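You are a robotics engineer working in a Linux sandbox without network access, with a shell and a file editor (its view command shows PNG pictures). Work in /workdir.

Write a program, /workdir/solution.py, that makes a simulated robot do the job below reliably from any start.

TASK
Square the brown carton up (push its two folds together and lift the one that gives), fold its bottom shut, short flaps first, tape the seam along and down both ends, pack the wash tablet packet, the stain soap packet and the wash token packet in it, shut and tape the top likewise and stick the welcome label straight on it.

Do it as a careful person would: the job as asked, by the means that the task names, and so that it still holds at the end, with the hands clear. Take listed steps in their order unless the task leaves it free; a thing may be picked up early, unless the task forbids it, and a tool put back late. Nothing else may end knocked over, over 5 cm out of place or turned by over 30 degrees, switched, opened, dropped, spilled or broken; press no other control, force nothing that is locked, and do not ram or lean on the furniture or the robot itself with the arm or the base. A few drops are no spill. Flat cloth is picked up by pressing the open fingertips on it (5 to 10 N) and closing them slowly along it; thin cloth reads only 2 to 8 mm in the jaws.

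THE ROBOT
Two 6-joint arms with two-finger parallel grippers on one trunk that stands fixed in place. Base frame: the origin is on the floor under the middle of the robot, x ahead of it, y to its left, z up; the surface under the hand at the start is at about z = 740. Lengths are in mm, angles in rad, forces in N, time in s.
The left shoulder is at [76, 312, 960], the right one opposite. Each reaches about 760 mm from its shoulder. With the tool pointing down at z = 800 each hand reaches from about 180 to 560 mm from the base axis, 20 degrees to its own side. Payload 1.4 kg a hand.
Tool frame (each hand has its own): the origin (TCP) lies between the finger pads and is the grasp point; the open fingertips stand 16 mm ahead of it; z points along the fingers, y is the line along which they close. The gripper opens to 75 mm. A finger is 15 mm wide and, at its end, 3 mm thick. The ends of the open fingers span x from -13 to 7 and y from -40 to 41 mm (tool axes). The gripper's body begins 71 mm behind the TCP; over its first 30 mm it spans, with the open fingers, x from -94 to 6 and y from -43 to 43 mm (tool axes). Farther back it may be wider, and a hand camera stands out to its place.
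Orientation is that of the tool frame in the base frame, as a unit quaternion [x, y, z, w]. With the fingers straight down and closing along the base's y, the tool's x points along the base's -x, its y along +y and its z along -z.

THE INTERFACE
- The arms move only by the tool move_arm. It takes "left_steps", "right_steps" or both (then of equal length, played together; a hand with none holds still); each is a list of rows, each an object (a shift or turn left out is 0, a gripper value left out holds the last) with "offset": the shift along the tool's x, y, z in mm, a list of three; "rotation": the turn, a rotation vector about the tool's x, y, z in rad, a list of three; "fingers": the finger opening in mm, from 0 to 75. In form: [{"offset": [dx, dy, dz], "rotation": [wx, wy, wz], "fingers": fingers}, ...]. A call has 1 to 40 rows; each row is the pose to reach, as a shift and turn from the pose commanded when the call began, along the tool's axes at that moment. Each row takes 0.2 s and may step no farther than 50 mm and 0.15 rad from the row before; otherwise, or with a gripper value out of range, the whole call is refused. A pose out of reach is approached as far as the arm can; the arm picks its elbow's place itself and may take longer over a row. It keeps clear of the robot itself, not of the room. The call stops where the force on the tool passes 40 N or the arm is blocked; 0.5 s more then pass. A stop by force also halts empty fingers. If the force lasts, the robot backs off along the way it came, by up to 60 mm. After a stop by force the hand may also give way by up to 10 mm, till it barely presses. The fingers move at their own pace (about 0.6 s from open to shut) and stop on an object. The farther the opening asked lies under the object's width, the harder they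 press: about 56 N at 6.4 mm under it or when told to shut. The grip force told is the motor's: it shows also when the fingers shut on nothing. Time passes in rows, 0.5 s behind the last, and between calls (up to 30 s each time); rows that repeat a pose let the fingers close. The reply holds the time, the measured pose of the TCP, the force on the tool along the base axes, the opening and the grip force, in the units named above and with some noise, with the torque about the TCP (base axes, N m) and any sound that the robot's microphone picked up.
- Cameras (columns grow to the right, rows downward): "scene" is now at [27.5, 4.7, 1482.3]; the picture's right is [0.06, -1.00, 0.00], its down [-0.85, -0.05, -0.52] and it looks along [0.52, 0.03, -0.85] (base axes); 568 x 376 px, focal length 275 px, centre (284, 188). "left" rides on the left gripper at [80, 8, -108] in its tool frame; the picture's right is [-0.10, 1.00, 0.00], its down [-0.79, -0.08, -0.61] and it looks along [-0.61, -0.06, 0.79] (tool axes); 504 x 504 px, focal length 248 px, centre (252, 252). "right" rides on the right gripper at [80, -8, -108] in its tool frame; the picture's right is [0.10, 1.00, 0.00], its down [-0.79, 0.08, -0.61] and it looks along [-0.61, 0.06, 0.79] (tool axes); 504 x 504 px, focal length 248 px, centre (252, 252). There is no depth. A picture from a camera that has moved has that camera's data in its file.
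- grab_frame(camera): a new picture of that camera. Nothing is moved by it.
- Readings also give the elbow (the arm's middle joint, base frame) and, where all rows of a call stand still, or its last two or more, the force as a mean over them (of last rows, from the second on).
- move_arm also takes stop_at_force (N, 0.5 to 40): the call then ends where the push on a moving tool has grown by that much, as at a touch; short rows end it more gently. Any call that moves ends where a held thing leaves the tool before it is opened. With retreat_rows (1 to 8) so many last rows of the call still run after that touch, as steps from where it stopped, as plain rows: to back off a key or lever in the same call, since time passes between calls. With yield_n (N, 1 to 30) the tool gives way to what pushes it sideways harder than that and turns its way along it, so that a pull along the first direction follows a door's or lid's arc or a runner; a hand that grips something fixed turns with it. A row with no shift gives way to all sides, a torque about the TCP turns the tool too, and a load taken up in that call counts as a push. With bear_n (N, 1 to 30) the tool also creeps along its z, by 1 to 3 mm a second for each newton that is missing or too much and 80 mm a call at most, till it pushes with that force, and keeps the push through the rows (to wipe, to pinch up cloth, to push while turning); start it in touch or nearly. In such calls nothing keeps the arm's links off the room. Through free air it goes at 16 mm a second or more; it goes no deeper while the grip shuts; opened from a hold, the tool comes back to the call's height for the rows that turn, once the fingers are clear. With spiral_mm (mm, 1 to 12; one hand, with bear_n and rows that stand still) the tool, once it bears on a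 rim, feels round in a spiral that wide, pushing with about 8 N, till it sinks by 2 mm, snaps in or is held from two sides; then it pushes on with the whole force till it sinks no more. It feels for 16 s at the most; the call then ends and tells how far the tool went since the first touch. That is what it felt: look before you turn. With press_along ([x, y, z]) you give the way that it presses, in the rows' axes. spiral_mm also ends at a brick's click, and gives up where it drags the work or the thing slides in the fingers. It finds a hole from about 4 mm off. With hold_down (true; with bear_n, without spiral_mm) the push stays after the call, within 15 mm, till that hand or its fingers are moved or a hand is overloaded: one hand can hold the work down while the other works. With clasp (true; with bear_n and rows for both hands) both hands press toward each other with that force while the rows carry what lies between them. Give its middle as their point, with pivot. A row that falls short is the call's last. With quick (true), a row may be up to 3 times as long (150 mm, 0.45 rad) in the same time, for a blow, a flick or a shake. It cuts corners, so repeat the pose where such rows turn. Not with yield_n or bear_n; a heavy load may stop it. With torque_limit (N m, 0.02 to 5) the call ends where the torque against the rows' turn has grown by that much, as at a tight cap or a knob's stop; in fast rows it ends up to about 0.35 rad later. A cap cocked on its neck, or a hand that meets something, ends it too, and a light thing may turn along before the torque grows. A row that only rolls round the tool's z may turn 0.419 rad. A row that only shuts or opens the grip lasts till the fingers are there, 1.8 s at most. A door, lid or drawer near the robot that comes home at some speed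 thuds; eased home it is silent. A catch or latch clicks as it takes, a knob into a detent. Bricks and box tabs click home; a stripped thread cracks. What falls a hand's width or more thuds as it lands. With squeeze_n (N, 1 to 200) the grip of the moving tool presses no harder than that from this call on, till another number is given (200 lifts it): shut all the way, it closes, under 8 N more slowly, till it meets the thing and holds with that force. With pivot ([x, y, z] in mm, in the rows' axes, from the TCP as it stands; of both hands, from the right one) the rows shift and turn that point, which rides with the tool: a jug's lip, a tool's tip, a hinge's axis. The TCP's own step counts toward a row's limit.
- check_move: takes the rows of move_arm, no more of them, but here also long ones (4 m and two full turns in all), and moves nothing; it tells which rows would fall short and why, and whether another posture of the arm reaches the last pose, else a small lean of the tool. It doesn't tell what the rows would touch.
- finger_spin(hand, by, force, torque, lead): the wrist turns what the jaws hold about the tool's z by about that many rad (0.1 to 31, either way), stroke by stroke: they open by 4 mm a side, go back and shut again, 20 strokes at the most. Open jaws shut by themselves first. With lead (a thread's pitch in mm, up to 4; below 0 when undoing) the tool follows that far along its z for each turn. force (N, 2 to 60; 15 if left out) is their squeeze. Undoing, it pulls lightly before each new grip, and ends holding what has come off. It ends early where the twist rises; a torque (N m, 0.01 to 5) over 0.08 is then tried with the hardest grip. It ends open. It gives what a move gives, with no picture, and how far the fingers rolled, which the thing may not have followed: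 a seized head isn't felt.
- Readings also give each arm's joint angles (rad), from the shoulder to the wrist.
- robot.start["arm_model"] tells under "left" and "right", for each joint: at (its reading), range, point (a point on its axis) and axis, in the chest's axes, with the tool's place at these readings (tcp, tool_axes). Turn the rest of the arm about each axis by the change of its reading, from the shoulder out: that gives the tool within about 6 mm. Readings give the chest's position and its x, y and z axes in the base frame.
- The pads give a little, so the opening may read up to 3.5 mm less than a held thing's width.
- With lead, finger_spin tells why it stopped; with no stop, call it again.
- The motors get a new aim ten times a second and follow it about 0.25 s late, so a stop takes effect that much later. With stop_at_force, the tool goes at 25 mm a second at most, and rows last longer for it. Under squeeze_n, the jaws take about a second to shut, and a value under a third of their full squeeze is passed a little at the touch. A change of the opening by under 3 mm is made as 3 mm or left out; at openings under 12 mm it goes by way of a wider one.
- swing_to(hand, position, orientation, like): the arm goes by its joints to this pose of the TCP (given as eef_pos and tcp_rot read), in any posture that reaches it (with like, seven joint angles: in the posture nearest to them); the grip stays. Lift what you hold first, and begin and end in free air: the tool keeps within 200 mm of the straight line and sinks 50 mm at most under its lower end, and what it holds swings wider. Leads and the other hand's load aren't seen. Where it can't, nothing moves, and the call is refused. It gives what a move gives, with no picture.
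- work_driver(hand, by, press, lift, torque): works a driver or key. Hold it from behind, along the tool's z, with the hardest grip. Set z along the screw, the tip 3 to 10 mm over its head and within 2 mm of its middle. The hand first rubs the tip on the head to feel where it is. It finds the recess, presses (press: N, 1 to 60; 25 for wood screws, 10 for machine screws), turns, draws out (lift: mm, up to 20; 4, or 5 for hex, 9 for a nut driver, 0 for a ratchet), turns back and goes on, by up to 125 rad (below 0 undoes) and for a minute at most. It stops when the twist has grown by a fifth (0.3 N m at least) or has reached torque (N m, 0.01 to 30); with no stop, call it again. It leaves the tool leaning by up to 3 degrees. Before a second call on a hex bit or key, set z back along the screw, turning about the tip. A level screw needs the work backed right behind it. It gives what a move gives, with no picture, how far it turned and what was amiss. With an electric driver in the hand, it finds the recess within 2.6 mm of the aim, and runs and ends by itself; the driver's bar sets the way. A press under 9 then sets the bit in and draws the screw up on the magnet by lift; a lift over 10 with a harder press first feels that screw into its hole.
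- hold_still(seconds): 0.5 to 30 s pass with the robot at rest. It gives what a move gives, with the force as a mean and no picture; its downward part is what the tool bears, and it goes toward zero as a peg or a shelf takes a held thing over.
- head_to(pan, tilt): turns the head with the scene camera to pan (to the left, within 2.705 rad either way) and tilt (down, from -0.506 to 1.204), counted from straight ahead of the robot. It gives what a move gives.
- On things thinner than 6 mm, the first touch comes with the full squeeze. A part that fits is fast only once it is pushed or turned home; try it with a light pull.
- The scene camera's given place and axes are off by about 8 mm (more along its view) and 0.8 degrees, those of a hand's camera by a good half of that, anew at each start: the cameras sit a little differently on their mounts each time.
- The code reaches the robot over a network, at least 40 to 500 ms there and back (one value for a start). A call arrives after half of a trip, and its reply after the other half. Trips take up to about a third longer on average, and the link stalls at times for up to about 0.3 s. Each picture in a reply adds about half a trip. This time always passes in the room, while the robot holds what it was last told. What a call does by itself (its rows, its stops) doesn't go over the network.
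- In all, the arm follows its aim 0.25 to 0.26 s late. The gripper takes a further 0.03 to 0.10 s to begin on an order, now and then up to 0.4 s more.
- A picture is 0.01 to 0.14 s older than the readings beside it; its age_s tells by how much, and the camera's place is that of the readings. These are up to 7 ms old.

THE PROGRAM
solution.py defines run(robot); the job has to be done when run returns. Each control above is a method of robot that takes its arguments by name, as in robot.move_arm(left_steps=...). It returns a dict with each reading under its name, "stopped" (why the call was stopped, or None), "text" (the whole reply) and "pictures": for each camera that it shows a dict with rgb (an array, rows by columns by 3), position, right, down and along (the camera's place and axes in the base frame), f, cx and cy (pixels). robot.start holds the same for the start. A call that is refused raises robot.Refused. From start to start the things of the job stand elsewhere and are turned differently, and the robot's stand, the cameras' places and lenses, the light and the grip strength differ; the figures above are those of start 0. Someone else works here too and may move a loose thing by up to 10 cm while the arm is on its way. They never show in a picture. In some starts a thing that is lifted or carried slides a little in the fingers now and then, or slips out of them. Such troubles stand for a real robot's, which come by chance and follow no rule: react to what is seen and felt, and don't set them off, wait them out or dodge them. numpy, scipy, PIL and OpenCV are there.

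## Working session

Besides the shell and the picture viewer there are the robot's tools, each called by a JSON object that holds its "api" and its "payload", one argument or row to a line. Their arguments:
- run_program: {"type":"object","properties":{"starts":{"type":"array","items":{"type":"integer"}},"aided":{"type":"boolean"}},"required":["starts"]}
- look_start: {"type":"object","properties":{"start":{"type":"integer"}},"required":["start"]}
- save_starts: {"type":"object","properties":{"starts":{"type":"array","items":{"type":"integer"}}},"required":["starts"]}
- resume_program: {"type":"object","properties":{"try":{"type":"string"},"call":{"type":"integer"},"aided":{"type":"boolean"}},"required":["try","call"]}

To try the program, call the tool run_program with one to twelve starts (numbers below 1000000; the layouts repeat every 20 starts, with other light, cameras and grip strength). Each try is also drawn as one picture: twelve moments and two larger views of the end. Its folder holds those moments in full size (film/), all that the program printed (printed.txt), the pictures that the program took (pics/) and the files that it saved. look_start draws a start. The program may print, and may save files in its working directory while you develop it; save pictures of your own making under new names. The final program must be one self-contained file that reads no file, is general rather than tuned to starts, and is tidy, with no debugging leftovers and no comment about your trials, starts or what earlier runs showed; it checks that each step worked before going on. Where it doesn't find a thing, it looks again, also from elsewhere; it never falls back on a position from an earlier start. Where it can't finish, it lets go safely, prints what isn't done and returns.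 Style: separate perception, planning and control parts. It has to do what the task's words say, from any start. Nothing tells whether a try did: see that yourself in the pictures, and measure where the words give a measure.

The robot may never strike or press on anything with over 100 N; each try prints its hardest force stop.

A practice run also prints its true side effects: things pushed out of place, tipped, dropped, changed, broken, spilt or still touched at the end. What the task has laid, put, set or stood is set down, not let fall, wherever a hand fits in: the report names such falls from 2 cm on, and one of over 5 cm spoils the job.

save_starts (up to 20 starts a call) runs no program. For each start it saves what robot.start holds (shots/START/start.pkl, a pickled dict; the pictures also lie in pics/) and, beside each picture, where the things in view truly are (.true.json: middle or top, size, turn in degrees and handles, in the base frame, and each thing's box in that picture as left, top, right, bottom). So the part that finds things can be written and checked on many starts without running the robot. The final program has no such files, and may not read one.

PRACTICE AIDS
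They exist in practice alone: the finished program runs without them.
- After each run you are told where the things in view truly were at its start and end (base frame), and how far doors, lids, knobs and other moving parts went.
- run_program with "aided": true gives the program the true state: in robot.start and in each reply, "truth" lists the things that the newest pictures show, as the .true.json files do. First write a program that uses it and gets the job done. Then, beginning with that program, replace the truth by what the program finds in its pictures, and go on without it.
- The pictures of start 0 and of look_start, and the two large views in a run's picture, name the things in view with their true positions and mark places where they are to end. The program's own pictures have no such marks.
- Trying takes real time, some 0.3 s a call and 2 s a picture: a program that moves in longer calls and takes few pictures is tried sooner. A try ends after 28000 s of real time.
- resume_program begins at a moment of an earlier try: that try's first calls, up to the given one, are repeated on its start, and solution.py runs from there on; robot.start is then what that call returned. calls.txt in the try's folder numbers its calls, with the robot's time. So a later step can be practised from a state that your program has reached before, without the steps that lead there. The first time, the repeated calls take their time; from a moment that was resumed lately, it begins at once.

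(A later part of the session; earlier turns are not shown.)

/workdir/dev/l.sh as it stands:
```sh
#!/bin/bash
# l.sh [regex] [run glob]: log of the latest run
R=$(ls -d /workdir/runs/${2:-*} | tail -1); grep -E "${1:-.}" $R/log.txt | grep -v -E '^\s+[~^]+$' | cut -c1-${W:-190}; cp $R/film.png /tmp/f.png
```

```bash
cd /workdir/src; cat r_job.py s_carton.py
```

```text
# ======================================================================================================================
# The job
# ======================================================================================================================


class Worker:
    """What all steps share: the scene, the arms, the eyes, and ways of getting hands to a thing."""

    def __init__(self, robot):
        self.scene, self.carton = Scene(), Carton()
        self.control = Control(robot, self.scene)
        self.eyes = Eyes(self.control, self.carton)
        self.left, self.right = self.arms = self.control.arms
        self.stations = None
        self.taken_from = {}        # for each thing, the poses from which it has been picked up

    def around(self, *things):
        """The blocks to keep off while working on some things."""
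        return self.scene.blocks(things + ("table",))

    def ways(self, moves, work, *things):
        return {move.arm: move.path(work, self.around(*things)) for move in moves}

    def mark(self, moves, work, *things):
        return min(move.best(work, self.around(*things), None, HOPELESS)[0] for move in moves)

    def low_route(self, thing, goal):
        """The way of a small thing to a goal: just over the table or, if packets are in the way, just over them."""
        scene, start = self.scene, self.scene.poses[thing]
        others = self.around(thing, self.carton) if self.carton.flat() else self.around(thing)
        way = shift(0, 0, 14) @ slide_route(thing, start, goal, others, scene.table, 20)
        if clearance(carry_balls(way[1:-1], thing.balls()), others).min() < 5:
            way = shift(0, 0, 48) @ slide_route(thing, start, goal, self.around(thing, *PACKETS, *[self.carton] * self.carton.flat()), scene.table, 20)
        return np.r_[start[None], way, goal[None]]

    def go_to_start(self, paths, opening):
        """Bring hands to where their paths begin; a hand that is in the way goes to rest first."""
        control = self.control
        for arm, path in paths.items():
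            needed = arm.balls(arm.joints(path if arm.other not in paths else path[:1])).reshape(-1, 4)
            if ball_gap(needed, arm.other.balls()) < 40:
                control.travel(arm.other, rest_pose(arm.other))
            control.travel(arm, path[0], opening)

    def take(self, arm, thing, pose):
        """Close a hand on a packet or the gun at a tool pose."""
        control = self.control
        control.follow({arm: pose}, 10)
        control.settle({arm: pose})
        control.grip([arm], 0, squeeze_n=thing.squeeze)
        if not -7 < arm.width - thing.width < 5:
            raise Trouble("the %s was missed" % thing.name)
        self.taken_from.setdefault(thing, []).append(self.scene.poses.pop(thing))
        meant, reached = inv(self.taken_from[thing][-1]) @ np.array([pose, arm.pose()])
        arm.holding, arm.grip = thing, moved_to(meant, [reached[0, 3], meant[1, 3], reached[2, 3]])     # the jaws centre it

    def set_down(self, arm, goal, opening):
        """Lower what a hand holds from just above a pose until it stands, and let go."""
        control, thing, pose = self.control, arm.holding, goal @ arm.grip
        control.settle({arm: shift(0, 0, 12) @ pose}, 3)
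        control.follow({arm: shift(0, 0, -12) @ control.aim(arm)}, 5)
        if arm.emptied():
            raise Trouble("the %s has slipped out of the hand" % thing.name)
        arm.holding, self.scene.poses[thing] = None, goal
        control.follow({arm: arm.pressing(pose, -EZ)}, 5)
        control.grip([arm], opening)

    def put_back(self, arm):
        """Lay what a hand holds down where it was picked up."""
        control, thing = self.control, arm.holding
        spot = self.taken_from[thing][-1]
        control.travel(arm, shift(0, 0, 70) @ spot @ arm.grip, step=25)
        control.follow({arm: shift(0, 0, 12) @ spot @ arm.grip}, 10)
        self.set_down(arm, spot, thing.opening)
        control.lift([arm], 70)
        self.eyes.confirm(thing, [arm])

    def carry_low(self, arm, thing, spot):
        """Take a packet or the gun to a spot, hardly lifting it."""
        def plan(pose):
            return self.ways([carrying_move(arm, thing, self.low_route(thing, spot))], HERE, thing)

        path = self.approach(thing, plan, thing.opening)[arm]
        self.take(arm, thing, path[1])
        self.control.follow({arm: np.r_[path[2:-2], [shift(0, 0, 14) @ spot @ arm.grip]]}, 15)
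        self.set_down(arm, spot, thing.opening)
        self.control.lift([arm], 60)

    def approach(self, thing, plan, opening=0.0):
        """Go to the start of the paths that plan(pose of the thing) gives, and see that the thing is still there."""
        for _ in range(4):
            pose = self.scene.poses[thing]
            paths = plan(pose)
            self.go_to_start(paths, opening)
            if not self.eyes.glance(thing, paths):
                self.eyes.locate(thing)
            elif np.less(gap_between(pose, self.scene.poses[thing]), (10, 0.09)).all():
                return {arm: self.scene.poses[thing] @ inv(pose) @ path for arm, path in paths.items()}
        raise Trouble("the %s does not stay where it is seen" % thing.name)


def part(paths, which):
    return {arm: path[which] for arm, path in paths.items()}


def dragging(arm, path, load):
    """Commands that press the fingertips down along a path and overcome the friction of what they drag."""
    ahead = unit(np.gradient(place(path @ TIP), axis=0) + 1e-6)
    return np.r_[arm.pressing(path[:1], -load * EZ), arm.pressing(path, load * (0.5 * ahead - EZ))]


class CartonWork(Worker):
    """Squaring, turning and folding the carton."""

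    def slide_flat(self):
        """Slide the flat carton to where both hands can get at its folds."""
        carton, goal = self.carton, self.stations.flat

        def plan(pose):
            route = slide_route(carton, pose, goal, self.around(carton), self.scene.table)
            route = route[:max(3, np.searchsorted(np.maximum.accumulate(gap_between(pose, route)[1]), 50 * DEG))]
            moves = max(flat_sliding_moves(self.arms, route), key=lambda pair: self.mark(pair, HERE, carton))
            return self.ways(moves, HERE, carton)

        for _ in range(6):
            pose = self.scene.poses[carton]
            if np.less(gap_between(pose, goal), (45, 0.2)).all() and self.mark(squaring_moves(self.arms), pose, carton) > 0:
                return
            paths = self.approach(carton, plan)
            self.control.follow(part(paths, 1), 10)
            self.control.follow({arm: dragging(arm, path[1:-1], 6) for arm, path in paths.items()}, 10)
            self.control.lift(self.arms)
            self.scene.poses[carton] = ridden(self.scene.poses[carton], paths, 1, -2)
            self.eyes.confirm(carton, self.arms)

    def square_up(self):
        """Open the flat carton into a tube; the fingers try other heights on the fold if it does not give."""
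        carton = self.carton
        heights = [0, 1.5, -1.5, 0, 3, -3]
        while carton.shape[0] < 58 * DEG:
            if not heights:
                raise Trouble("the carton does not open")
            if carton.flat():
                self.slide_flat()
            self.lift_fold(heights.pop(0))
            self.eyes.locate(carton)

    def lift_fold(self, higher):
        """Push the two folds together, lift the one that gives, and take it far enough over that the tube stays open."""
        carton, control, (left, right) = self.carton, self.control, self.arms
        corner = carton.shape[0]
        paths = self.approach(carton, lambda pose: self.ways(squaring_moves(self.arms, corner), pose, carton))
        pose, angles, lifting = self.scene.poses[carton], squaring_angles(corner), Contact(right)
        outward, hinge = pose[:3, 0], carry(pose, [(LONG - SHORT * np.cos(corner)) / 2, 0, 0])
        control.follow(part(paths, 1), 10)
        control.follow({arm: arm.pressing(path[1], -3 * EZ) for arm, path in paths.items()}, 6)
        bar = shift(0, 0, left.tip()[2] - TABLE) @ paths[left][3]
        beside, *arc = shift(0, 0, right.tip()[2] - TABLE + higher) @ paths[right][2:]
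        control.follow({left: shift(0, 0, 3) @ np.array([paths[left][2], bar]), right: [lifting.command(beside)] * 2}, 6)
        lifting.learn(0.8)
        control.follow({left: left.pressing(bar, -3 * EZ), right: lifting.command(shift(-5 * outward) @ arc[0])}, 5)

        def push(k, force, rise=0.0, step=8.0):
            slope = min(angles[k], 90 * DEG) / 2.5
            inward = -np.cos(slope) * outward - np.sin(slope) * EZ
            control.follow({left: left.pressing(bar, 0.7 * force * outward - 4 * EZ),
                            right: lifting.command(shift(0, 0, rise) @ arc[k], force * inward)}, step)
            lifting.learn(0.6 if angles[k] < 40 * DEG else 0.2)

        def span():
            return np.linalg.norm(left.tip() - right.tip())

        def gives():
            """Lift the fold of the flat carton under a hard push. The folds come nearer to each other only if it opens."""
            for force in (3, 6, 9):
                push(0, force)
            shut = span()
            for force, rise in ((12, 4), (13, 12), (14, 22)):
                push(0, force, rise)
            for force in (14, 18, 22):
                push(1, force)
                push(2, 9)
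                if span() < shut - 3:
                    return np.hypot((right.tip() - hinge) @ outward, right.tip()[2] - TABLE) > SHORT - 16
            return False

        if carton.flat() and not gives():
            push(0, 6, 4)
            push(0, 0, 4)
            carton.expect(corner=(8, 10))
        else:
            for k in range(3 if carton.flat() else 0, len(angles)):
                push(k, np.interp(angles[k], np.array([30, 45, 60]) * DEG, [9, 5, 4]))
            for k in np.flatnonzero(angles > 70 * DEG)[-2::-1]:
                push(k, 0, step=12)
            carton.expect(corner=(75, 10))
        control.follow({arm: shift(-arm.side * 35 * outward + 25 * EZ) @ arm.pose() for arm in self.arms}, 10)
        self.scene.poses[carton] = pose @ shift(SHORT / 2 * (np.cos(carton.shape[0]) - np.cos(corner)), 0, 0)

    def clasp(self, goal, spin):
        """Take the carton between both hands to a place, spinning it about the line between them."""
        carton, control = self.carton, self.control
        paths = self.approach(carton, lambda pose: self.ways(clasp_moves(self.arms, carton, pose, goal, spin)[0], HERE, carton))

        force = 5.0 if carton.stance == "lying" else 9.0        # the open tube would shear under more

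        def squeezing(which):
            return {arm: arm.pressing(path[which], force * unit(place(paths[arm.other][which] @ TIP) - place(path[which] @ TIP)) + 0.1 * force * EZ)
                    for arm, path in paths.items()}

        control.follow(part(paths, 1), 15)
        control.settle(part(paths, 1), 3)
        control.follow(part(paths, 2), 8)
        control.follow(squeezing(2), 4)
        control.follow(squeezing(np.s_[3:-3]), 12, 0.08)
        control.follow(squeezing(-3), 5)
        control.follow(part(paths, np.s_[-3:-1]), 6)
        control.follow(part(paths, -1), 15)
        self.scene.poses[carton] = goal

    def tumble(self, spin, station, goal):
        """Spin the carton between both hands and set it down at a goal or, if that is hard, at the station for spinning."""
        carton = self.carton
        for least in (0.3, 0, -0.6, HOPELESS):
            pose = self.scene.poses[carton]
            for aim in (nearest_like(goal, pose), nearest_like(station, pose)):
                if self.mark(clasp_moves(self.arms, carton, pose, aim, spin)[0], HERE, carton) > least:
                    return self.clasp(aim, spin)
            if np.greater(gap_between(pose, aim), (15, 0.1)).any():
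                self.clasp(aim, 0)
                self.eyes.confirm(carton, self.arms)
        raise Trouble("the carton cannot be turned over")

    def move_shut(self, goal):
        """Take the shut carton to a place, in stages if the hands cannot turn it so far at once."""
        carton = self.carton
        for _ in range(5):
            pose = self.scene.poses[carton]
            if np.less(gap_between(pose, nearest_like(goal, pose)), (20, 0.1)).all():
                return
            stages = blend(pose, nearest_like(goal, pose), np.array([1, 0.7, 0.5, 0.3]))
            marks = [self.mark(clasp_moves(self.arms, carton, pose, stage, 0)[0], HERE, carton) for stage in stages]
            self.clasp(stages[np.argmax(np.minimum(marks, 0.1))], 0)
            self.eyes.confirm(carton, self.arms)

    def stand_up(self):
        """Tip the open tube so that its bottom flaps point up."""
        carton, scene = self.carton, self.scene
        if carton.stance == "lying":
            self.square_up()
            self.tumble(np.pi / 2, self.stations.tipping, self.stations.crosswise["on flaps"])
        self.eyes.stand_back(watch_pose)
        shapes = [Carton(stance, carton.shape[0] / DEG) for stance in ("on flaps", "lying")]
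        carton.stance = likeliest(self.control.view(), shapes, scene.table, scene.outlines([carton])).stance
        carton.expect(corner=(85, 14), long=(0, 4), short=(0, 4))
        self.eyes.locate(carton)
        if carton.stance == "lying":
            raise Trouble("the carton did not stand up")

    def turn_over(self):
        """Stand the carton on its taped bottom."""
        carton = self.carton
        if carton.stance == "on flaps":
            self.tumble(np.pi, self.stations.flipping, self.stations.flipping)
            carton.stance = "on bottom"
            carton.expect(corner=(90, 4), long=(0, 4), short=(0, 4))
        self.eyes.locate(carton)
        if seam_taped(self.eyes.views, self.scene.poses[carton] @ shift(0, 0, ON_FLAPS)):
            carton.stance = "on flaps"
            carton.expect(long=(90, 2), short=(90, 2))
            raise Trouble("the carton did not turn over")

    def turn_by_flap(self, goal):
        """Take the carton to a place by one of its upright long flaps."""
        carton, control = self.carton, self.control

        def plan(pose):
            route = slide_route(carton, pose, nearest_like(goal, pose), self.around(carton), self.scene.table)
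            moves = [flap_carrying_move(arm, carton, route) for arm in self.arms]
            return self.ways([max(moves, key=lambda move: self.mark([move], HERE, carton))], HERE, carton)

        (arm, path), = self.approach(carton, plan, 50).items()
        control.follow({arm: path[1]}, 12)
        control.settle({arm: path[1]})
        control.grip([arm], 0, squeeze_n=200)
        control.follow({arm: shift(0, 0, 3) @ path[1:-1]}, 12, 0.08)
        control.settle({arm: path[-2]})
        control.grip([arm], 50)
        control.follow({arm: path[-1]})
        self.scene.poses[carton] = path[-2] @ inv(path[1]) @ self.scene.poses[carton]
        self.eyes.locate(carton)

    def bring(self, goal, moves, facing):
        """See to it that the standing carton is near a station and that some moves can be done on it."""
        carton = self.carton
        for _ in range(4):
            pose = self.scene.poses[carton]
            distance, angle = gap_between(pose, nearest_like(goal, pose))
            if distance < 40 and angle < 0.15 and (self.mark(moves, facing(pose) @ carton.middle(), carton)
                                                   > self.mark(moves, goal @ carton.middle(), carton) - 0.25):
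                return
            if carton.shape[[1, 3]].max() < 20 * DEG:
                self.turn_by_flap(goal)
            else:
                self.move_shut(goal)

    def crosswise(self):
        self.bring(self.stations.crosswise[self.carton.stance], crosswise_moves(self.arms, self.carton.stance), facing_right)

    def true_up(self):
        """Make the standing tube square, so that its short flaps fit between the long walls."""
        carton, control = self.carton, self.control

        def plan(pose):
            route = blend(facing_right(pose), self.stations.crosswise[carton.stance], np.linspace(0, 1, 4))
            return self.ways(truing_moves(self.arms, route, np.linspace(carton.shape[0], past_square, 4)), HERE, carton)

        for _ in range(4):
            skew = np.pi / 2 - carton.shape[0]
            if abs(skew) < 5.5 * DEG:
                return
            past_square = np.pi / 2 + np.clip(skew, -10 * DEG, 10 * DEG)
            paths = self.approach(carton, plan, 50)
            control.follow(part(paths, 1), 12)
            control.settle(part(paths, 1))
            control.grip(self.arms, 0, squeeze_n=200)
            control.follow(part(paths, np.s_[2:-1]), 10, 0.08)
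            control.settle(part(paths, -2), 2.5)
            control.grip(self.arms, 50)
            control.follow(part(paths, -1))
            self.scene.poses[carton] = nearest_like(self.stations.crosswise[carton.stance], self.scene.poses[carton])
            carton.expect(corner=(90, 8))
            self.eyes.locate(carton)

    def lengthwise(self):
        self.bring(self.stations.lengthwise[self.carton.stance], closing_moves(self.arms), facing_ahead)

    def fold_shut(self):
        """Fold the upper flaps in, the short ones first; each of them only if it still stands."""
        carton = self.carton
        if carton.shape[[2, 4]].min() < 45 * DEG:
            self.crosswise()
            if carton.stance == "on flaps":
                self.true_up()
            self.fold_short_flaps()
        for arm in self.arms:
            self.lengthwise()
            if carton.shape[self.long_flap(arm)] < 25 * DEG:
                self.fold_long_flap(arm)

    def long_flap(self, arm):
        """The number in the carton's shape of the long flap on a hand's side."""
        return 1 if arm.side * self.scene.poses[self.carton][0, 0] > 0 else 3

    def fold_short_flaps(self):
        """Fold both short flaps in and pinch them against their walls, so that they spring back no higher than level."""
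        carton, control = self.carton, self.control
        paths = self.approach(carton, lambda pose: self.ways(short_flap_moves(self.arms), facing_right(pose) @ carton.middle(), carton), 60)
        left_way = facing_right(self.scene.poses[carton])[:3, 0] * -1

        def deep(inset, up=0.0):
            return {arm: shift(arm.side * (18 - inset) * left_way + up * EZ) @ path[-1] for arm, path in paths.items()}

        control.follow(part(paths, 1), 10)
        control.settle(part(paths, 1), 3)
        control.follow(part(paths, np.s_[2:]), 6)
        control.follow(deep(10, -6), 2, fingers=dict.fromkeys(self.arms, (60, 40)), squeeze_n=15)
        control.follow(deep(3, -10), 2, fingers=dict.fromkeys(self.arms, (40, 30)))
        for opening in (18, 11, 32):
            control.grip(self.arms, opening)
        control.follow(deep(15), 4, fingers=dict.fromkeys(self.arms, (32, 55)), squeeze_n=200)
        control.follow(deep(15, 70), 8)
        control.follow(deep(15, 125), 15)
        carton.expect(corner=(89, 3), long=(0, 4), short=(90, 12))
        self.eyes.locate(carton)
        if not short_flaps_in(self.eyes.views[0], facing_right(self.scene.poses[carton]) @ carton.middle()):
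            carton.expect(short=(0, 20))
            raise Trouble("a short flap has not stayed down")

    def fold_long_flap(self, arm):
        """Bend the long flap on a hand's side deep in; it springs back about half way."""
        carton, control = self.carton, self.control
        paths = self.approach(carton, lambda pose: self.ways(long_flap_moves(arm), facing_ahead(pose) @ carton.middle(), carton))
        push, back = paths[arm], paths[arm.other]
        outward = arm.side * facing_ahead(self.scene.poses[carton])[:3, 1]
        control.follow({arm: push[1], arm.other: blend(back[0], back[1], 0.9)}, 10)
        control.trace({arm: push[1:]}, {arm.other: back[1]})
        control.follow({arm: shift(0, 0, 4) @ push[-1], arm.other: back[0]}, 8)
        control.follow({arm: [shift(y * outward + z * EZ) @ push[-1] for y, z in ((3, 25), (21, 55), (48, 85))]}, 10)
        flap = self.long_flap(arm)
        carton.shape[flap], carton.doubt[flap] = 48 * DEG, 10 * DEG
        self.eyes.confirm(carton, self.arms)
        carton.shape[flap] = long_flap_fold(self.eyes.views, carton, self.scene.poses[carton], flap, self.scene.outlines([carton]))
        if carton.shape[flap] < 25 * DEG:
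            raise Trouble("a long flap has not stayed bent")


def nearest_like(goal, pose):
    """Of the carton's two like poses at a goal, the one that is turned least from a pose."""
    return goal if goal[:2, 0] @ pose[:2, 0] > 0 else goal @ turn(EZ, np.pi)


def facing_ahead(pose):
    """Of the carton's two like poses, the one whose x points away from the robot."""
    return pose if pose[0, 0] > 0 else pose @ turn(EZ, np.pi)


def facing_right(pose):
    return pose if pose[1, 0] < 0 else pose @ turn(EZ, np.pi)


def ridden(pose, paths, first, last):
    """Where a thing gets to that lies under the fingertips of both hands while they go along their paths."""
    def line(k):
        a, b = (place(path[k] @ TIP) for path in paths.values())
        return frame((a + b) / 2, EZ, b - a)
    return line(last) @ inv(line(first)) @ pose
```

```bash
cd /workdir/src; cat n_stroke.py u_tape.py w_run.py t_packets.py
```

```text
ROLLING_FORCE, HOLDING_FORCE = 6.0, 20.0        # tape sticks from about 4 N on; the carton must not slide under that


class Stroke:
    """Leads the tape gun's roller round the carton. The roller's touches correct the lane, and the tape's sounds are counted."""

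    def __init__(self, control, lane):
        self.control, self.arm, self.lane = control, control.right, lane
        self.roller = Contact(self.arm, carry(inv(self.arm.grip), ROLLER))
        self.first_sound = len(control.sounds)

    def pose(self, along, up, slope):
        return self.lane @ gun_in_lane(along, up, slope) @ self.arm.grip

    def at(self):
        return carry(inv(self.lane), self.roller.at())

    def heard(self, sound):
        return " ".join(self.control.sounds[self.first_sound:]).count(sound)

    def roll(self, along, up, slope, push=(0, 0), feel=10.0, gain=0.6):
        """Lead the roller to a place; where it pushes, it keeps to the surface that it has met."""
        goal, force = np.array([along, 0.0, up]), np.array([push[0], 0.0, push[1]])
        normal = unit(force + 1e-9) * np.any(force)
        goal += normal * np.clip((self.at() - goal) @ normal, -feel, feel)
        self.control.follow({self.arm: self.roller.command(self.pose(goal[0], goal[2], slope), self.lane[:3, :3] @ force)}, 6)
        self.roller.learn(gain)
        if (self.at() - [along, 0, up]) @ normal > 22:
            raise Trouble("the carton gave way under the tape gun")

    def stick(self, along, up, slope, way):
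        """Press the roller on an end wall until the tape is heard to stick. Returns the push to go on with."""
        before = self.heard("rip")
        self.roll(along, up, slope, (2.5 * way, 0), feel=0)
        for force in (4, 5, 6, 7):
            self.roll(along, up, slope, (force * way, 0))
            if self.heard("rip") > before:
                break
        return max(ROLLING_FORCE, force + 0.5) * way, 0

    def up_far_end(self):
        for _ in range(2):
            self.roll(-END - 20, -START_DEPTH, 95)
        push = self.stick(-END, -START_DEPTH, 95, 1)
        self.lane = self.lane @ shift(np.clip(self.at()[0] + END - 1, -15, 15), 0, 0)
        for up, slope in ((-22, 94), (-13, 92), (-5, 91)):
            self.roll(-END, up, slope, push)
        self.roll(-END, -2, 90)
        for _ in range(3):
            self.roll(-END + 2, 17, 90)
            if self.at()[2] > 13:
                break
        self.roll(-106, 14, 82, (0, -2), feel=0)
        self.roll(-104, 12, 80, (0, -ROLLING_FORCE))

    def down_near_end(self):
        self.lane = self.lane @ shift(0, 0, np.clip(self.at()[2] + 1 - ROLLER_RADIUS, -10, 10))
        self.roll(END - 12, 13, 40, gain=0.3)
        self.roll(END + 4, 6, 39, gain=0.5)
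        for _ in range(4):
            self.roll(END + 7, -14, 38, gain=0.7)
            if self.at()[2] < -9:
                break
        push = self.stick(END, -13, 38, -1)
        for up in (-23, -33, -CUT_DEPTH, -CUT_DEPTH):
            self.roll(END, up, 38, push)

    def cut(self):
        """Tip the gun against the near end until its blade is heard to cut, and take it away."""
        before = self.heard("snap")
        for slope in range(44, 75, 6):
            self.roll(END, -CUT_DEPTH, slope, (-ROLLING_FORCE, 0))
            if self.heard("snap") > before:
                break
        self.roll(END + 33, -35, 55)
        self.roll(END + 38, 20, 55)


class TapeWork(CartonWork):
    """Taping a seam."""

    def tape_seam(self):
        """Tape the upper seam; a second strip goes over one that was heard to fail."""
        carton = self.carton
        if not self.right.holding:
            self.lengthwise()
            self.fetch_gun()
        self.hold_flaps_down()
        sound = self.lay_strip()
        if not sound:
            self.hold_flaps_down()
            sound = self.lay_strip()
        self.control.travel(self.left, rest_pose(self.left))
        self.put_back(self.right)
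        self.eyes.locate(carton)
        if not seam_taped(self.eyes.views, self.scene.poses[carton] @ carton.middle()):
            carton.expect(long=(65, 25))
            raise Trouble("the tape does not cover the seam")
        if not sound:
            raise Trouble("the tape does not reach down both ends in one piece")

    def fetch_gun(self):
        """Take the gun in the grip for taping; it has to be turned round on the table for that."""
        arm, scene = self.right, self.scene
        if self.mark([wielding_move(arm)], scene.poses[GUN], GUN) < -0.5:
            self.carry_low(arm, GUN, regrip_spot(arm, scene, self.stations.taken))
            self.eyes.confirm(GUN, [arm])
        path = self.approach(GUN, lambda pose: self.ways([wielding_move(arm)], pose, GUN), GUN.opening)[arm]
        self.take(arm, GUN, path[1])
        self.control.follow({arm: path[0]}, 10)

    def return_gun(self):
        home = self.taken_from[GUN][0]
        for _ in range(3):
            if np.less(gap_between(self.scene.poses[GUN], home), (15, 0.15)).all():
                return
            self.carry_low(self.right, GUN, home)
            self.eyes.confirm(GUN, [self.right])
        raise Trouble("the tape gun is not back in its place")

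    def hold_flaps_down(self):
        """Press both long flaps flat with the left hand's fingers astride the seam."""
        carton, control, arm = self.carton, self.control, self.left
        astride = taping_moves(self.arms)[1]
        path = self.approach(carton, lambda pose: self.ways([astride], facing_ahead(pose) @ carton.middle(), carton), 70)[arm]
        fingers = Contact(arm)
        control.settle({arm: path[0]}, 3)
        control.follow({arm: shift(0, 0, 35) @ path[1]}, 10)
        control.follow({arm: fingers.command(shift(0, 0, 15) @ path[1], -8 * EZ)}, 6, fingers={arm: (70, 50)})
        for force in (12, 12, HOLDING_FORCE):
            fingers.learn()
            control.follow({arm: fingers.command(path[1], -force * EZ)}, 6)
        carton.expect(long=(89, 2))
        self.eyes.glance(carton, [arm])

    def shift_hold(self, move, force, stroke, ahead):
        """Take the left hand to another hold on the carton, clear of the gun's places ahead, while the roller holds it."""
        control, left, right = self.control, self.left, self.right
        gun = right.balls(right.joints(stroke.pose(*np.transpose(ahead)))).reshape(-1, 4)
        path = move.path(facing_ahead(self.scene.poses[self.carton]) @ self.carton.middle(), self.around(self.carton), gun)
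        control.lift([left], 40)
        control.travel(left, path[0], 0, step=25)
        control.follow({left: path[1]}, 10)
        control.follow({left: left.pressing(path[1], -force * EZ)}, 8)

    def lay_strip(self):
        """Lay one strip up the far end, along the seam and down the near end, and cut it. Returns whether it sounded right."""
        carton, control, (left, right) = self.carton, self.control, self.arms
        stroke = Stroke(control, facing_ahead(self.scene.poses[carton]) @ carton.middle() @ LANE)
        beside, behind = taping_moves(self.arms)[2:]
        control.travel(right, stroke.pose(*STROKE[0]), step=25)
        for _ in range(2):
            stroke.roll(*STROKE[0])
        stroke.up_far_end()
        began = stroke.heard("rip") > 0
        astride = True
        for along in np.linspace(-90, 106, 12):
            if astride and ball_gap(right.balls(right.joints(stroke.pose(*on_top(along + 8)))), left.balls()) < 10:
                stroke.roll(*on_top(stroke.at()[0]), (0, -9))
                self.shift_hold(beside, 12, stroke, [on_top(s) for s in range(-90, 110, 40)])
                astride = False
            stroke.roll(*on_top(along), (0, -ROLLING_FORCE))
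        self.shift_hold(behind, HOLDING_FORCE, stroke, STROKE[-5:])
        along_top = stroke.heard("rip")
        stroke.down_near_end()
        sound = began and stroke.heard("rip") > along_top and not stroke.heard("snap")
        stroke.cut()
        control.lift([left], 50)
        return sound

class Job(PacketWork, TapeWork, LabelWork):
    """The steps in their order. Each checks its result and can be begun again after trouble."""

    def steps(self):
        packing = [("pack the " + packet.name, functools.partial(self.pack, packet)) for packet in PACKETS]
        return [("find the things", self.eyes.survey), ("make room", self.make_room),
                ("square the carton up", self.square_up), ("stand the carton up", self.stand_up),
                ("fold the bottom shut", self.fold_shut), ("tape the bottom", self.tape_seam),
                ("turn the carton over", self.turn_over), *packing,
                ("fold the top shut", self.fold_shut), ("tape the top", self.tape_seam),
                ("put the tape gun back", self.return_gun), ("stick the label on", self.stick_label)]

    def make_room(self):
        self.stations = Stations(self.scene, self.arms, self.carton)
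        self.clear_packets()

    def attempt(self, name, step):
        """Do a step, beginning it again after trouble. Returns whether it is done."""
        for again in range(4):
            try:
                if again:
                    self.recover()
                if self.stations and set(self.eyes.review()) & set(PACKETS):
                    self.clear_packets()
                step()
                return True
            except Trouble as trouble:
                print("Trouble (%s): %s." % (name, trouble))
        return False

    def let_go(self):
        """Get the hands off the work and put down what they hold, but for the peeled label. Returns what they have lost."""
        control, lost = self.control, []
        for arm in self.arms:
            if arm.emptied():
                lost.append(arm.holding)
                arm.holding = None
            if not arm.holding and arm.width < 9:
                control.play({arm: arm.pose()[None]}, {arm: 20})
            if clearance(arm.balls(), self.scene.blocks()) < 15:
                back = shift(0, 0, 20) @ arm.pose() @ shift(0, 0, -25)
                control.play(in_rows({arm: np.array([control.aim(arm), arm.pose(), back])}, 10, 0.1))
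        for arm in self.arms:
            if arm.holding not in (None, PEELED):
                self.put_back(arm)
        return lost

    def recover(self):
        """Free the hands and look for the things again."""
        for thing in self.let_go():
            try:
                self.eyes.locate(thing)
            except Trouble:
                if thing is GUN:        # a packet may have fallen into the carton
                    raise
        if self.stations:
            self.eyes.locate(self.carton)

    def withdraw(self):
        """Leave the hands empty and clear of everything."""
        for action in (self.let_go, functools.partial(self.eyes.stand_back, rest_pose, OPEN)):
            try:
                action()
            except Trouble as trouble:
                print("Trouble (clear the hands): %s." % trouble)


def run(robot):
    job = Job(robot)
    steps = job.steps()
    while steps and job.attempt(*steps[0]):
        del steps[0]
    job.withdraw()
    print("Not done: %s." % ", ".join(name for name, _ in steps) if steps else "Done.")


class PacketWork(CartonWork):
    """Moving the packets out of the way, and into the carton."""

    def clear_packets(self):
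        for packet in sorted(set(PACKETS) & set(self.scene.poses), key=lambda packet: self.scene.poses[packet][0, 3]):
            self.park(packet)

    def park(self, packet):
        """See to it that a packet lies where the left hand can take it from above, and off the stations."""
        for _ in range(5):
            spot = parking_spot(self.left, packet, self.scene, self.stations)
            if spot is None:
                self.drag_packet(packet)
            elif gap_between(spot, self.scene.poses[packet])[0] > 0:
                self.carry_low(self.left, packet, spot)
            else:
                return
            self.eyes.confirm(packet, [self.left])
        raise Trouble("the %s cannot be got out of the way" % packet.name)

    def pack(self, packet):
        """Put a packet in the carton, unless it has got there already, and see it there."""
        arm, carton = self.left, self.carton
        if packet in self.scene.poses:
            self.crosswise()
            self.lower_in(packet)
        else:
            self.control.travel(arm, self.ways([packing_move(arm, packet)], facing_right(self.scene.poses[carton]) @ carton.middle(), carton)[arm][0], 0)
        self.eyes.confirm(carton, [arm])
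        if not any(shows_inside(view, packet, self.scene.poses[carton] @ carton.middle()) for view in self.eyes.views):
            self.eyes.locate(packet)
            raise Trouble("the %s is not in the carton" % packet.name)

    def lower_in(self, packet):
        arm, control, carton = self.left, self.control, self.carton
        if self.mark([picking_move(arm, packet)], self.scene.poses[packet], packet) < -0.8:
            self.park(packet)
        path = self.approach(packet, lambda pose: self.ways([picking_move(arm, packet)], pose, packet), packet.opening)[arm]
        self.take(arm, packet, path[1])
        control.follow({arm: path[0]}, 12)
        path = self.approach(carton, lambda pose: self.ways([packing_move(arm, packet)], facing_right(pose) @ carton.middle(), carton), None)[arm]
        control.settle({arm: path[0]}, 2.5)
        control.follow({arm: path[1:-1]}, 12)
        self.set_down(arm, path[-1] @ inv(arm.grip), packet.width + 9)
        del self.scene.poses[packet]
        if packet is TABLETS:
            push = self.ways([stowing_move(arm)], facing_right(self.scene.poses[carton]) @ carton.middle(), carton)[arm]
            control.follow({arm: push[0]}, 8)
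            control.grip([arm], 0)
            control.follow({arm: push[1:]}, 6)
        control.follow({arm: path[-2::-1]}, 12)

    def drag_packet(self, packet):
        arm, control = self.left, self.control
        path = self.approach(packet, lambda pose: self.ways([dragging_move(arm, packet, dragging_route(arm, packet, self.scene))], HERE, packet))[arm]
        control.follow({arm: path[1]}, 10)
        control.follow({arm: dragging(arm, path[1:-1], 4)}, 10)
        control.lift([arm])
        self.scene.poses[packet] = shift(place(path[-2]) - place(path[1])) @ self.scene.poses[packet]
```

```bash
cd /workdir/dev; cat dbg.py | head -90; W=170 ./l.sh "STEP|RAISE|PRINT|CK|FAIL" 090_start13 | head -60
```

```text
# ---------------- development aids ----------------
import pickle,glob,sys,os,time
np.set_printoptions(precision=1,suppress=True,linewidth=220)
_LOG=[]; CALLS=[0]; STATE={}; DRY=[False]
def log(*a):
    if DRY[0] and a[0]=='  roll': return
    if not _LOG: _LOG.append(open('log.txt','w') if not DRY[0] else sys.stdout)
    _LOG[0].write(' '.join(str(x) for x in a)+'\n'); _LOG[0].flush()
_play=Control.play
def _logged(s,rows,fingers=None,**o):
    n=len(s.sounds); ok=_play(s,rows,fingers,**o)
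    if not DRY[0] or os.environ.get('V'):
      for a in rows:
        log('   #%d t%.0f'%(CALLS[0],s.reply['time']),a.name[0],a.tip().round().astype(int),'lag',(a.tip()-place(rows[a][-1]@TIP)).round().astype(int),'F',np.round(s.reply[a.name+'_ft_force']).astype(int),'w',a.width,'m%.2f'%joint_margin(a.q),*[(k,v) for k,v in s.reply.items() if 'heard' in k or 'sound' in k])
      T,W,fl=carton_from_truth(s.robot.truth,STATE.get('W',2)); STATE['W']=W
      if T is not None:
        m='      box %s z%.0f tilt%.0f up%.0f W%.0f %s'%(xyy(T),T[2,3],np.degrees(np.arccos(min(1,np.abs(T[2,:3]).max()))),np.degrees(np.arccos(np.clip(T[2,2],-1,1))),W,flaps(fl))
        if m!=STATE.get('m'): log(m)
        STATE['m']=m
    if s.halted: log('   HALT',s.halted)
    if not DRY[0]:
      for a in rows:
        if a.holding and a.holding is not PEELED:
          P=true_things(s.robot.truth).get(a.holding); t=s.robot.truth.get(NAMES.get(a.holding.name,a.holding.name))
          if t: log('      held err',np.subtract(t['centre'],place(a.pose()@inv(a.grip))),'yaw',t['yaw'],'tilt',t.get('tilt'))
      for k,v in s.robot.truth.items():
        if 'strip' in k or ('tape' in k and 'gun' not in k):
          m='      T %s %s'%(k,{a:b for a,b in v.items() if a not in('name','box')})
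          if m!=STATE.get(k): log(m)
          STATE[k]=m
    return ok
Control.play=_logged
def tdict(tr): return {t['name'].replace('brown carton ','').replace('brown ',''):t for t in tr}
class Spy:
    def __init__(s,robot): s._r=robot; s.start=robot.start; s.Refused=robot.Refused; s.truth={}; s.known={}; s.recent={}; s.take(robot.start)
    def fresh(s): return s.recent
    def take(s,r): s.truth=tdict(r.get('truth',[])); s.known.update(s.truth); s.last=r
    def __getattr__(s,n):
        f=getattr(s._r,n)
        def g(**k):
            r=f(**k); CALLS[0]+=1; s.take(r)
            if n=='grab_frame':
                if getattr(s,'moved',1) and k['camera']=='scene': s.recent={}; s.moved=0
                s.recent.update(s.truth)
            else: s.moved=1
            return r
        return g
def carton_from_truth(t,Wd=90):
    for n,k in(('left wall',0),('right wall',0),('back wall',1)):
        if n in t: Wd=180-t[n]['now'] if k else t[n]['now']; break
    fl={n:v['now'] for n,v in t.items() if 'flap' in n}
    c,s=75*np.cos(np.radians(Wd)),75*np.sin(np.radians(Wd)); K=np.array([[-110-c,s,0],[110-c,s,0],[110+c,-s,0],[-110+c,-s,0]]); a_=[];b_=[]
    for i,w in enumerate(['front','right','back','left']):
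        a,b=K[i],K[(i+1)%4]; n=np.cross(EZ,unit(b-a)); m=(a+b)/2+1.5*n; h=46.7 if i%2 else 50.7
        k='carton' if i==0 else w+' wall'
        if k in t: a_.append(m); b_.append(t[k]['centre'])
        for e,en in((1,'top'),(-1,'bottom')):
            k=f'{w} {en} flap'
            if k in t:
                an=np.radians(fl[k]); pv=m+e*h*EZ; a_+=[pv,pv+38.2*(e*EZ*np.cos(an)-n*np.sin(an))]; b_+=[t[k]['pivot'],t[k]['centre']]
    if len(a_)<4: return None,Wd,fl
    a_=np.array(a_);b_=np.array(b_); R=Rotation.align_vectors(b_-b_.mean(0),a_-a_.mean(0))[0].as_matrix(); T=shift(b_.mean(0)-R@a_.mean(0)); T[:3,:3]=R
    return T,Wd,fl
def true_pose(v): return flat_pose(*v['centre'],v['yaw']*DEG)
class Fake:
    """kinematic stand-in for dry runs"""
    class Refused(Exception): pass
    def __init__(s,start):
        s.A={h:Arm(h) for h in('left','right')}; s.P={h:s.A[h].pose(np.delete(start[h+'_joint angles'],2)) for h in s.A}; s.w={h:start[h+'_width'] for h in s.A}; s.t=0; s.start=start; s.pics=start['pictures']
        s.M={h:inv(s.P[h])@told_pose(s.pics[h]) for h in s.A}
    def reply(s):
        r=dict(time=s.t,stopped=None,text='',pictures={'scene':s.pics['scene']})
        for h in s.A:
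            C=s.P[h]@s.M[h]; r['pictures'][h]=dict(s.pics[h],position=place(C),right=C[:3,0],down=C[:3,1],along=C[:3,2])
            r.update({h+'_eef_pos':place(s.P[h]),h+'_tcp_rot':Rotation.from_matrix(s.P[h][:3,:3]).as_quat(),h+'_width':s.w[h],h+'_ft_force':np.zeros(3),h+'_finger_force':0})
        return r
    def move_arm(s,**k):
        for h in s.A:
            rows=k.get(h+'_steps')
            if not rows: continue
            P=np.array([s.P[h]]+[s.P[h]@shift(r['offset'])@turn(r['rotation'],1.) for r in rows]); d,a=gap_between(P[:-1],P[1:])
            assert d.max()<=50 and a.max()<=.15,(d.max(),a.max())
            m=s.A[h].margin(P[1:])
            if m.min()<-.03: log('   !! margin',h,m.min().round(2),s.A[h].joints(P[1:])[m.argmin()].round(2).tolist(),sys._getframe(5).f_code.co_name,sys._getframe(5).f_lineno)
            s.P[h]=P[-1]; s.w[h]=rows[-1].get('fingers',s.w[h]); n=len(rows)
        s.t+=.2*n+.6; return s.reply()
    def swing_to(s,hand,position,orientation,like):
        s.P[hand]=shift(position); s.P[hand][:3,:3]=Rotation.from_quat(orientation).as_matrix(); return s.reply()
    def grab_frame(s,camera): return s.reply()
    def hold_still(s,seconds): return s.reply()
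==== STEP find the things #0
CK 1-find 49
==== STEP make room #49
STEP park stain soap packet
STEP carry_low left stain soap packet 
STEP park wash tablet packet
STEP carry_low left wash tablet packet 
STEP park wash token packet
STEP carry_low left wash token packet 
CK 2-make 91
==== STEP square the carton up #91
STEP slide_flat
CK slide_flat 104
STEP lift_fold 
STEP slide_flat
CK slide_flat 134
STEP lift_fold 
STEP slide_flat
CK slide_flat 164
STEP lift_fold 
STEP slide_flat
CK slide_flat 194
STEP lift_fold 
STEP slide_flat
CK slide_flat 224
STEP lift_fold 
CK 3-square 259
==== STEP stand the carton up #259
STEP clasp  
CK 4-stand 279
==== STEP fold the bottom shut #279
STEP turn_by_flap 
CK turn_by_flap 293
STEP true_up
CK true_up 312
STEP fold_short_flaps
CK fold_short_flaps 334
STEP turn_by_flap 
CK turn_by_flap 351
STEP fold_long_flap left
CK fold_long_flap 377
STEP fold_long_flap right
RAISE a long flap has not stayed bent fold_long_flap:2289 < fold_shut:2243 < attempt:2579 < run:2808 < <module>:74 < _run_code:88 < _run_module_as_main:203
PRINT Trouble (fold the bottom shut): a long flap has not stayed bent.
STEP recover
STEP move_shut 
STEP clasp  
CK move_shut 433
CK 5-fold 434
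==== STEP tape the bottom #434
STEP fetch_gun
STEP carry_low right tape gun 
CK fetch_gun 462
STEP hold_flaps_down
STEP lay_strip
RAISE a move ended early: right hand out of reach, approached as far as the arm can: row 8 (row 8: the arm would meet the other arm; short by 8.0 mm and 0.0 rad) follow:1
PRINT Trouble (tape the bottom): a move ended early: right hand out of reach, approached as far as the arm can: row 8 (row 8: the arm would meet the other arm; short by 8
STEP recover
RAISE a move was refused: row 1 steps farther than a row can; nothing moved play:1608 < let_go:2593 < recover:2604 < attempt:2576 < run:2808 < <module>:74 < _run_code:88 
PRINT Trouble (tape the bottom): a move was refused: row 1 steps farther than a row can; nothing moved.
```

```bash
cd /workdir/dev; sed -n 90,200p dbg.py | cut -c1-260; for s in 10 13 14; do echo == $s; W=100 ./l.sh "STEP lift_fold|CK 3|CK slide" 090_start$s | tr '\n' ' '; echo; done
```

```text
    def hold_still(s,seconds): return s.reply()
    def head_to(s,**k): return s.reply()
def shot(st): return pickle.load(open(f'/workdir/shots/{st}/start.pkl','rb'))
NAMES={'label':'welcome label','tape gun':'red tape gun'}
def true_things(t):
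    P={}
    for th in PACKETS+[LABEL,GUN]:
        n=NAMES.get(th.name,th.name)
        if n in t: P[th]=true_pose(t[n])
    if 'leaflet' in t: P[LEAFLET]=moved_to(true_pose(t['leaflet'])@turn(EZ,np.pi/2),carry(true_pose(t['leaflet']),[0,-97,-133]))
    return P
def perr(a,b,per=2*np.pi): return np.r_[(place(a)-place(b))[:2],wrap(yaw_of(a)-yaw_of(b),per)/DEG]
def xyy(T): return np.r_[place(T)[:2],yaw_of(T)/DEG].round().astype(int)
def flaps(fl): return ' '.join('%s=%.0f'%(''.join(w[0] for w in n.split()[:2]).upper(),a) for n,a in sorted(fl.items()) if abs(a)>1.5)
_update=Eyes.update; _find=find
def find(*a,**k):
    r=_find(*a,**k); STATE['mark']=r[2] if r else 0; return r
def _upd(s,thing,views):
    ok=_update(s,thing,views); t=s.control.robot.fresh(); P=s.scene.poses.get(thing); out=['SEE #%d'%CALLS[0],thing.name,'%.2f'%STATE['mark'],xyy(P) if ok else 'LOST']
    if thing is s.carton:
        out.append((thing.shape/DEG).round().astype(int)); T,W,fl=carton_from_truth(t,thing.shape[0]/DEG)
        if T is not None: out+=['err',perr(P,T,np.pi) if ok else xyy(T),'z%.0f'%T[2,3],'W%.0f'%W,flaps(fl)]
    elif thing in true_things(t) and ok: out+=['err',perr(P,true_things(t)[thing],thing.period)]
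    log(*out); return ok
Eyes.update=_upd
GLOBALS=dict(TABLETS=TABLETS,SOAP=SOAP,TOKENS=TOKENS,LEAFLET=LEAFLET,LABEL=LABEL,GUN=GUN,PEELED=PEELED); CLASSES={k:v for k,v in globals().items() if isinstance(v,type)}
class Pk(pickle.Pickler):
    def persistent_id(s,o):
        if isinstance(o,Spy): return 'robot'
        if isinstance(o,type) and CLASSES.get(o.__name__) is o: return 'c:'+o.__name__
        for k,v in GLOBALS.items():
            if o is v: return k
def load_job(f,robot):
    class Up(pickle.Unpickler):
        def persistent_load(s,k): return robot if k=='robot' else CLASSES[k[2:]] if k[:2]=='c:' else GLOBALS[k]
    return Up(open(f,'rb')).load()
def save_job(job,name):
    if DRY[0]: return
    job.control.reply={k:v for k,v in job.control.reply.items() if k not in('pictures','arm_model')}
    Pk(open('ck_%s_%d.pkl'%(name,CALLS[0]),'wb')).dump((job,CALLS[0],job.control.robot.known)); log('CK',name,CALLS[0])
def begin(robot):
    """a new job, or the one saved at the moment that is resumed"""
    robot=Spy(robot); r=robot.start
    if r['time']<1: return Job(robot),None
    st=os.getcwd().split('_')[-1]
    C=[]
    for f in sorted(glob.glob('/workdir/runs/*_%s/ck_*.pkl'%st),key=os.path.getmtime)[::-1][:120]:
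        try: job,n,known=load_job(f,robot)
        except Exception as e: continue
        p=job.control.reply; d=sum(np.linalg.norm(np.subtract(p[k],r[k])) for k in('left_eef_pos','right_eef_pos'))
        C.append((round(abs(p['time']-r['time'])/1.5)+round(d/1.5),len(C),f,p['time'],d))
    log('time',r['time'],[(c[0],c[3],round(c[4],1)) for c in sorted(C)[:3]])
    f=min(C)[2]; job,n,known=load_job(f,robot); CALLS[0]=n; robot.known={**known,**robot.known}; log('RESUMED',f); job.control.note(r)
    return job,os.path.basename(f)[3:].rsplit('_',1)[0]
def print(*a,**k):
    if DRY[0]: __import__('builtins').print(*a,**k)
    else: log('PRINT',*a); __import__('builtins').print(*a,**k)
def _stepped(name,ck):
    f=getattr(Job,name)
    def g(s,*a):
        if not DRY[0]: log('STEP',name,*[getattr(x,'name','') for x in a])
        r=f(s,*a)
        if ck: checkpoint(s,name)
        return r
    setattr(Job,name,g)
def checkpoint(job,name):
    if not DRY[0]: job.control.note(job.control.robot.hold_still(seconds=.5)); v=job.eyes.views; job.eyes.views=[]; save_job(job,name); job.eyes.views=v
for n in 'slide_flat true_up fold_short_flaps fold_long_flap fetch_gun turn_by_flap move_shut peel_label'.split(): _stepped(n,1)
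for n in 'lift_fold clasp park drag_packet carry_low hold_flaps_down lay_strip put_back lower_in lay_label smooth_label recover'.split(): _stepped(n,0)
_roll=Stroke.roll
def _r(s,along,up,slope,push=(0,0),**k):
    n=len(s.control.sounds)
    try: _roll(s,along,up,slope,push,**k)
    finally: log('  roll',s.at(),np.round((along,up,slope)),push,s.control.sounds[n:])
Stroke.roll=_r
_T=Trouble.__init__
def _ti(s,*a):
    import traceback
    _T(s,*a)
    if not DRY[0] or os.environ.get('V'): log('RAISE',*a,' < '.join('%s:%d'%(f.name,f.lineno) for f in traceback.extract_stack()[-2::-1] if f.name not in('g','_logged','_upd','_r'))[:150])
Trouble.__init__=_ti
STOP=[None]; AFTER={}
def run(robot):
    job,done=begin(robot); steps=job.steps(); job.eyes.views=[]
    job.n=getattr(job,'n',0)
    while job.n<len(steps):
        name=steps[job.n][0]; log('==== STEP',name,'#%d'%CALLS[0]); t0=time.process_time()
        try:
            if not job.attempt(*steps[job.n]): break
            if name in AFTER: AFTER[name](job)
        except Exception as e:
            import traceback; log('FAIL',name,''.join(traceback.format_exception(e)[-6:])); return
        job.n+=1; checkpoint(job,'%d-%s'%(job.n,name.split()[0])); log('   cpu %.0f'%(time.process_time()-t0))
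        if job.n==STOP[0]: return
    job.withdraw(); print('Not done: '+steps[job.n][0] if job.n<len(steps) else 'Done.')
    job.control.view(); log('FINAL',{k:(v['centre'],v.get('yaw')) for k,v in job.control.robot.truth.items() if 'label' in k or 'packet' in k or 'gun' in k or k=='carton'})
== 10
CK slide_flat 130 STEP lift_fold  CK slide_flat 160 STEP lift_fold  CK slide_flat 190 STEP lift_fold  CK slide_flat 220 STEP lift_fold  CK slide_flat 250 STEP lift_fold  CK slide_flat 280 STEP lift_fold  CK slide_flat 316 STEP lift_fold  CK slide_flat 346 STEP lift_fold  CK slide_flat 376 STEP lift_fold  CK slide_flat 406 STEP lift_fold  CK slide_flat 436 STEP lift_fold  CK slide_flat 477 STEP lift_fold  CK slide_flat 513 STEP lift_fold  CK slide_flat 543 STEP lift_fold  CK slide_flat 573 STEP lift_fold  CK slide_flat 603 STEP lift_fold  CK slide_flat 633 STEP lift_fold  CK 3-square 670 
== 13
CK slide_flat 104 STEP lift_fold  CK slide_flat 134 STEP lift_fold  CK slide_flat 164 STEP lift_fold  CK slide_flat 194 STEP lift_fold  CK slide_flat 224 STEP lift_fold  CK 3-square 259 
== 14
CK slide_flat 103 STEP lift_fold  CK 3-square 138 
```

```bash
cd /workdir/runs/090_start13; awk '/CK slide_flat 104/,/CK slide_flat 134/' log.txt | cut -c1-170
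```

```text
CK slide_flat 104
STEP lift_fold 
   #105 t205 l [333 116 799] lag [ 1 -1 -1] F [ 1 -2 -2] w 0.0 m0.69
      box [349 -83 -84] z747 tilt0 up90 W2 
   #106 t207 r [ 371 -284  801] lag [ 0 -1  1] F [-3  1  0] w 0.0 m0.50
SEE #109 carton 1.69 [353 -82 -83] [2 0 0 0 0] err [4.8 1.6 0.9] z746 W2 
   #110 t212 l [331 118 741] lag [0 0 1] F [0 0 0] w 0.0 m0.64
   #110 t212 r [ 375 -283  741] lag [-1 -1  1] F [-1  0  0] w 0.0 m0.59
      box [349 -83 -84] z746 tilt0 up90 W2 
   #111 t213 l [330 119 740] lag [ 5 -5  9] F [1 0 3] w 0.0 m0.64
   #111 t213 r [ 378 -286  735] lag [1 0 5] F [-1  0  3] w 0.0 m0.59
   #112 t215 l [330 105 742] lag [-2  1 -1] F [0 1 0] w 0.0 m0.65
   #112 t215 r [ 376 -283  738] lag [ 0 -2 -1] F [0 0 0] w 0.0 m0.59
   #113 t217 l [330 107 740] lag [ 4 -4  8] F [-3  2  6] w 0.0 m0.66
   #113 t217 r [ 373 -264  737] lag [-1 -3 -3] F [-2  0 -1] w 0.0 m0.62
      box [348 -79 -84] z746 tilt0 up90 W2 
   #114 t218 l [330 106 740] lag [3 0 7] F [-1  5  6] w 0.0 m0.65
   #114 t218 r [ 372 -263  739] lag [ 2 -8 -6] F [ 0 -1 -1] w 0.0 m0.61
      box [348 -78 -84] z747 tilt0 up90 W2 
   #115 t219 l [330 106 740] lag [1 6 2] F [-2  4  6] w 0.0 m0.65
   #115 t219 r [ 373 -261  740] lag [  6 -18 -10] F [-3 -3  1] w 0.0 m0.61
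      box [348 -78 -84] z748 tilt0 up90 W2 
   #116 t221 l [330 105 741] lag [-1 12 -3] F [-2  8  5] w 0.0 m0.65
   #116 t221 r [ 373 -261  740] lag [ 10 -28 -14] F [ 2 -9 -2] w 0.0 m0.61
      box [348 -78 -84] z747 tilt0 up90 W2 
   #117 t222 l [330 105 741] lag [-3 18 -8] F [-3 10  5] w 0.0 m0.65
   #117 t222 r [ 373 -260  742] lag [ 14 -37 -21] F [  2 -11  -2] w 0.0 m0.62
      box [348 -78 -84] z749 tilt1 up90 W2 
   #118 t223 l [330 105 741] lag [-4 21 -9] F [-2 10  4] w 0.0 m0.65
   #118 t223 r [ 374 -260  751] lag [ 17 -41 -23] F [  2 -12  -1] w 0.0 m0.62
      box [349 -78 -84] z753 tilt2 up90 W2 
   #119 t224 l [330 105 741] lag [ -4  23 -11] F [-3 11  5] w 0.0 m0.66
   #119 t224 r [ 374 -259  762] lag [ 18 -43 -23] F [  2 -12   0] w 0.0 m0.62
      box [348 -77 -84] z758 tilt4 up90 W2 
   #120 t225 l [330 105 741] lag [ -4  23 -11] F [-2 12  6] w 0.0 m0.66
   #120 t225 r [ 374 -258  769] lag [ 18 -44 -23] F [  0 -13   1] w 0.0 m0.62
      box [348 -77 -83] z762 tilt5 up90 W2 
   #121 t227 l [330 105 740] lag [-1 12 -3] F [-1  9  6] w 0.0 m0.65
   #121 t227 r [ 377 -255  800] lag [ 14 -36 -19] F [  1 -10   1] w 0.0 m0.58
      box [349 -75 -83] z777 tilt10 up90 W2 
   #122 t228 l [330 104 741] lag [ -5  30 -18] F [-1 13  3] w 0.0 m0.65
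   #122 t228 r [ 371 -256  781] lag [ 19 -55 -27] F [  1 -18   2] w 0.0 m0.58
      box [346 -77 -84] z768 tilt7 up90 W2 
   #123 t230 l [330 105 741] lag [-1 12 -3] F [-1  7  6] w 0.0 m0.65
   #123 t230 r [ 378 -254  803] lag [ 15 -36 -17] F [  2 -10   0] w 0.0 m0.57
      box [350 -74 -83] z779 tilt10 up90 W2 
   #124 t231 l [330 104 741] lag [ -7  38 -25] F [-3 16  5] w 0.0 m0.65
   #124 t231 r [ 371 -255  778] lag [ 24 -65 -38] F [  3 -19   3] w 0.0 m0.58
      box [346 -77 -84] z766 tilt6 up90 W2 
   #125 t233 l [330 105 740] lag [-1 12 -3] F [-2  8  7] w 0.0 m0.66
   #125 t233 r [ 373 -254  804] lag [ 11 -37 -17] F [-2 -9  1] w 0.0 m0.56
      box [347 -74 -84] z780 tilt10 up90 W2 
   #126 t236 l [330 106 740] lag [1 6 2] F [0 6 5] w 0.0 m0.65
   #126 t236 r [ 368 -262  747] lag [  1 -20 -12] F [-2 -3  1] w 0.0 m0.61
      box [344 -78 -85] z751 tilt1 up90 W2 
   #127 t237 l [330 106 739] lag [ 6 -6 11] F [-2  3  7] w 0.0 m0.66
   #127 t237 r [ 377 -265  743] lag [-2 -2 -3] F [ 3 -1 -2] w 0.0 m0.61
      box [348 -79 -83] z746 tilt0 up90 W2 
   #128 t239 l [328 141 763] lag [ 2  0 -1] F [ 1 -1 -1] w 0.0 m0.64
   #128 t239 r [ 378 -297  766] lag [-2  3 -2] F [1 0 0] w 0.0 m0.52
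      box [348 -78 -83] z746 tilt0 up90 W2 
   #129 t242 r [ 300 -303 1011] lag [ 3  0 -1] F [2 0 1] w 0.0 m0.21
      box [348 -79 -83] z746 tilt0 up90 W2 
   #130 t244 l [ 297  298 1014] lag [ 2 -1 -2] F [ 0 -2 -2] w 0.0 m0.21
SEE #133 carton 1.89 [354 -79 -83] [2 0 0 0 0] err [ 5.8 -0.1  0.1] z746 W2 
STEP slide_flat
CK slide_flat 134
```

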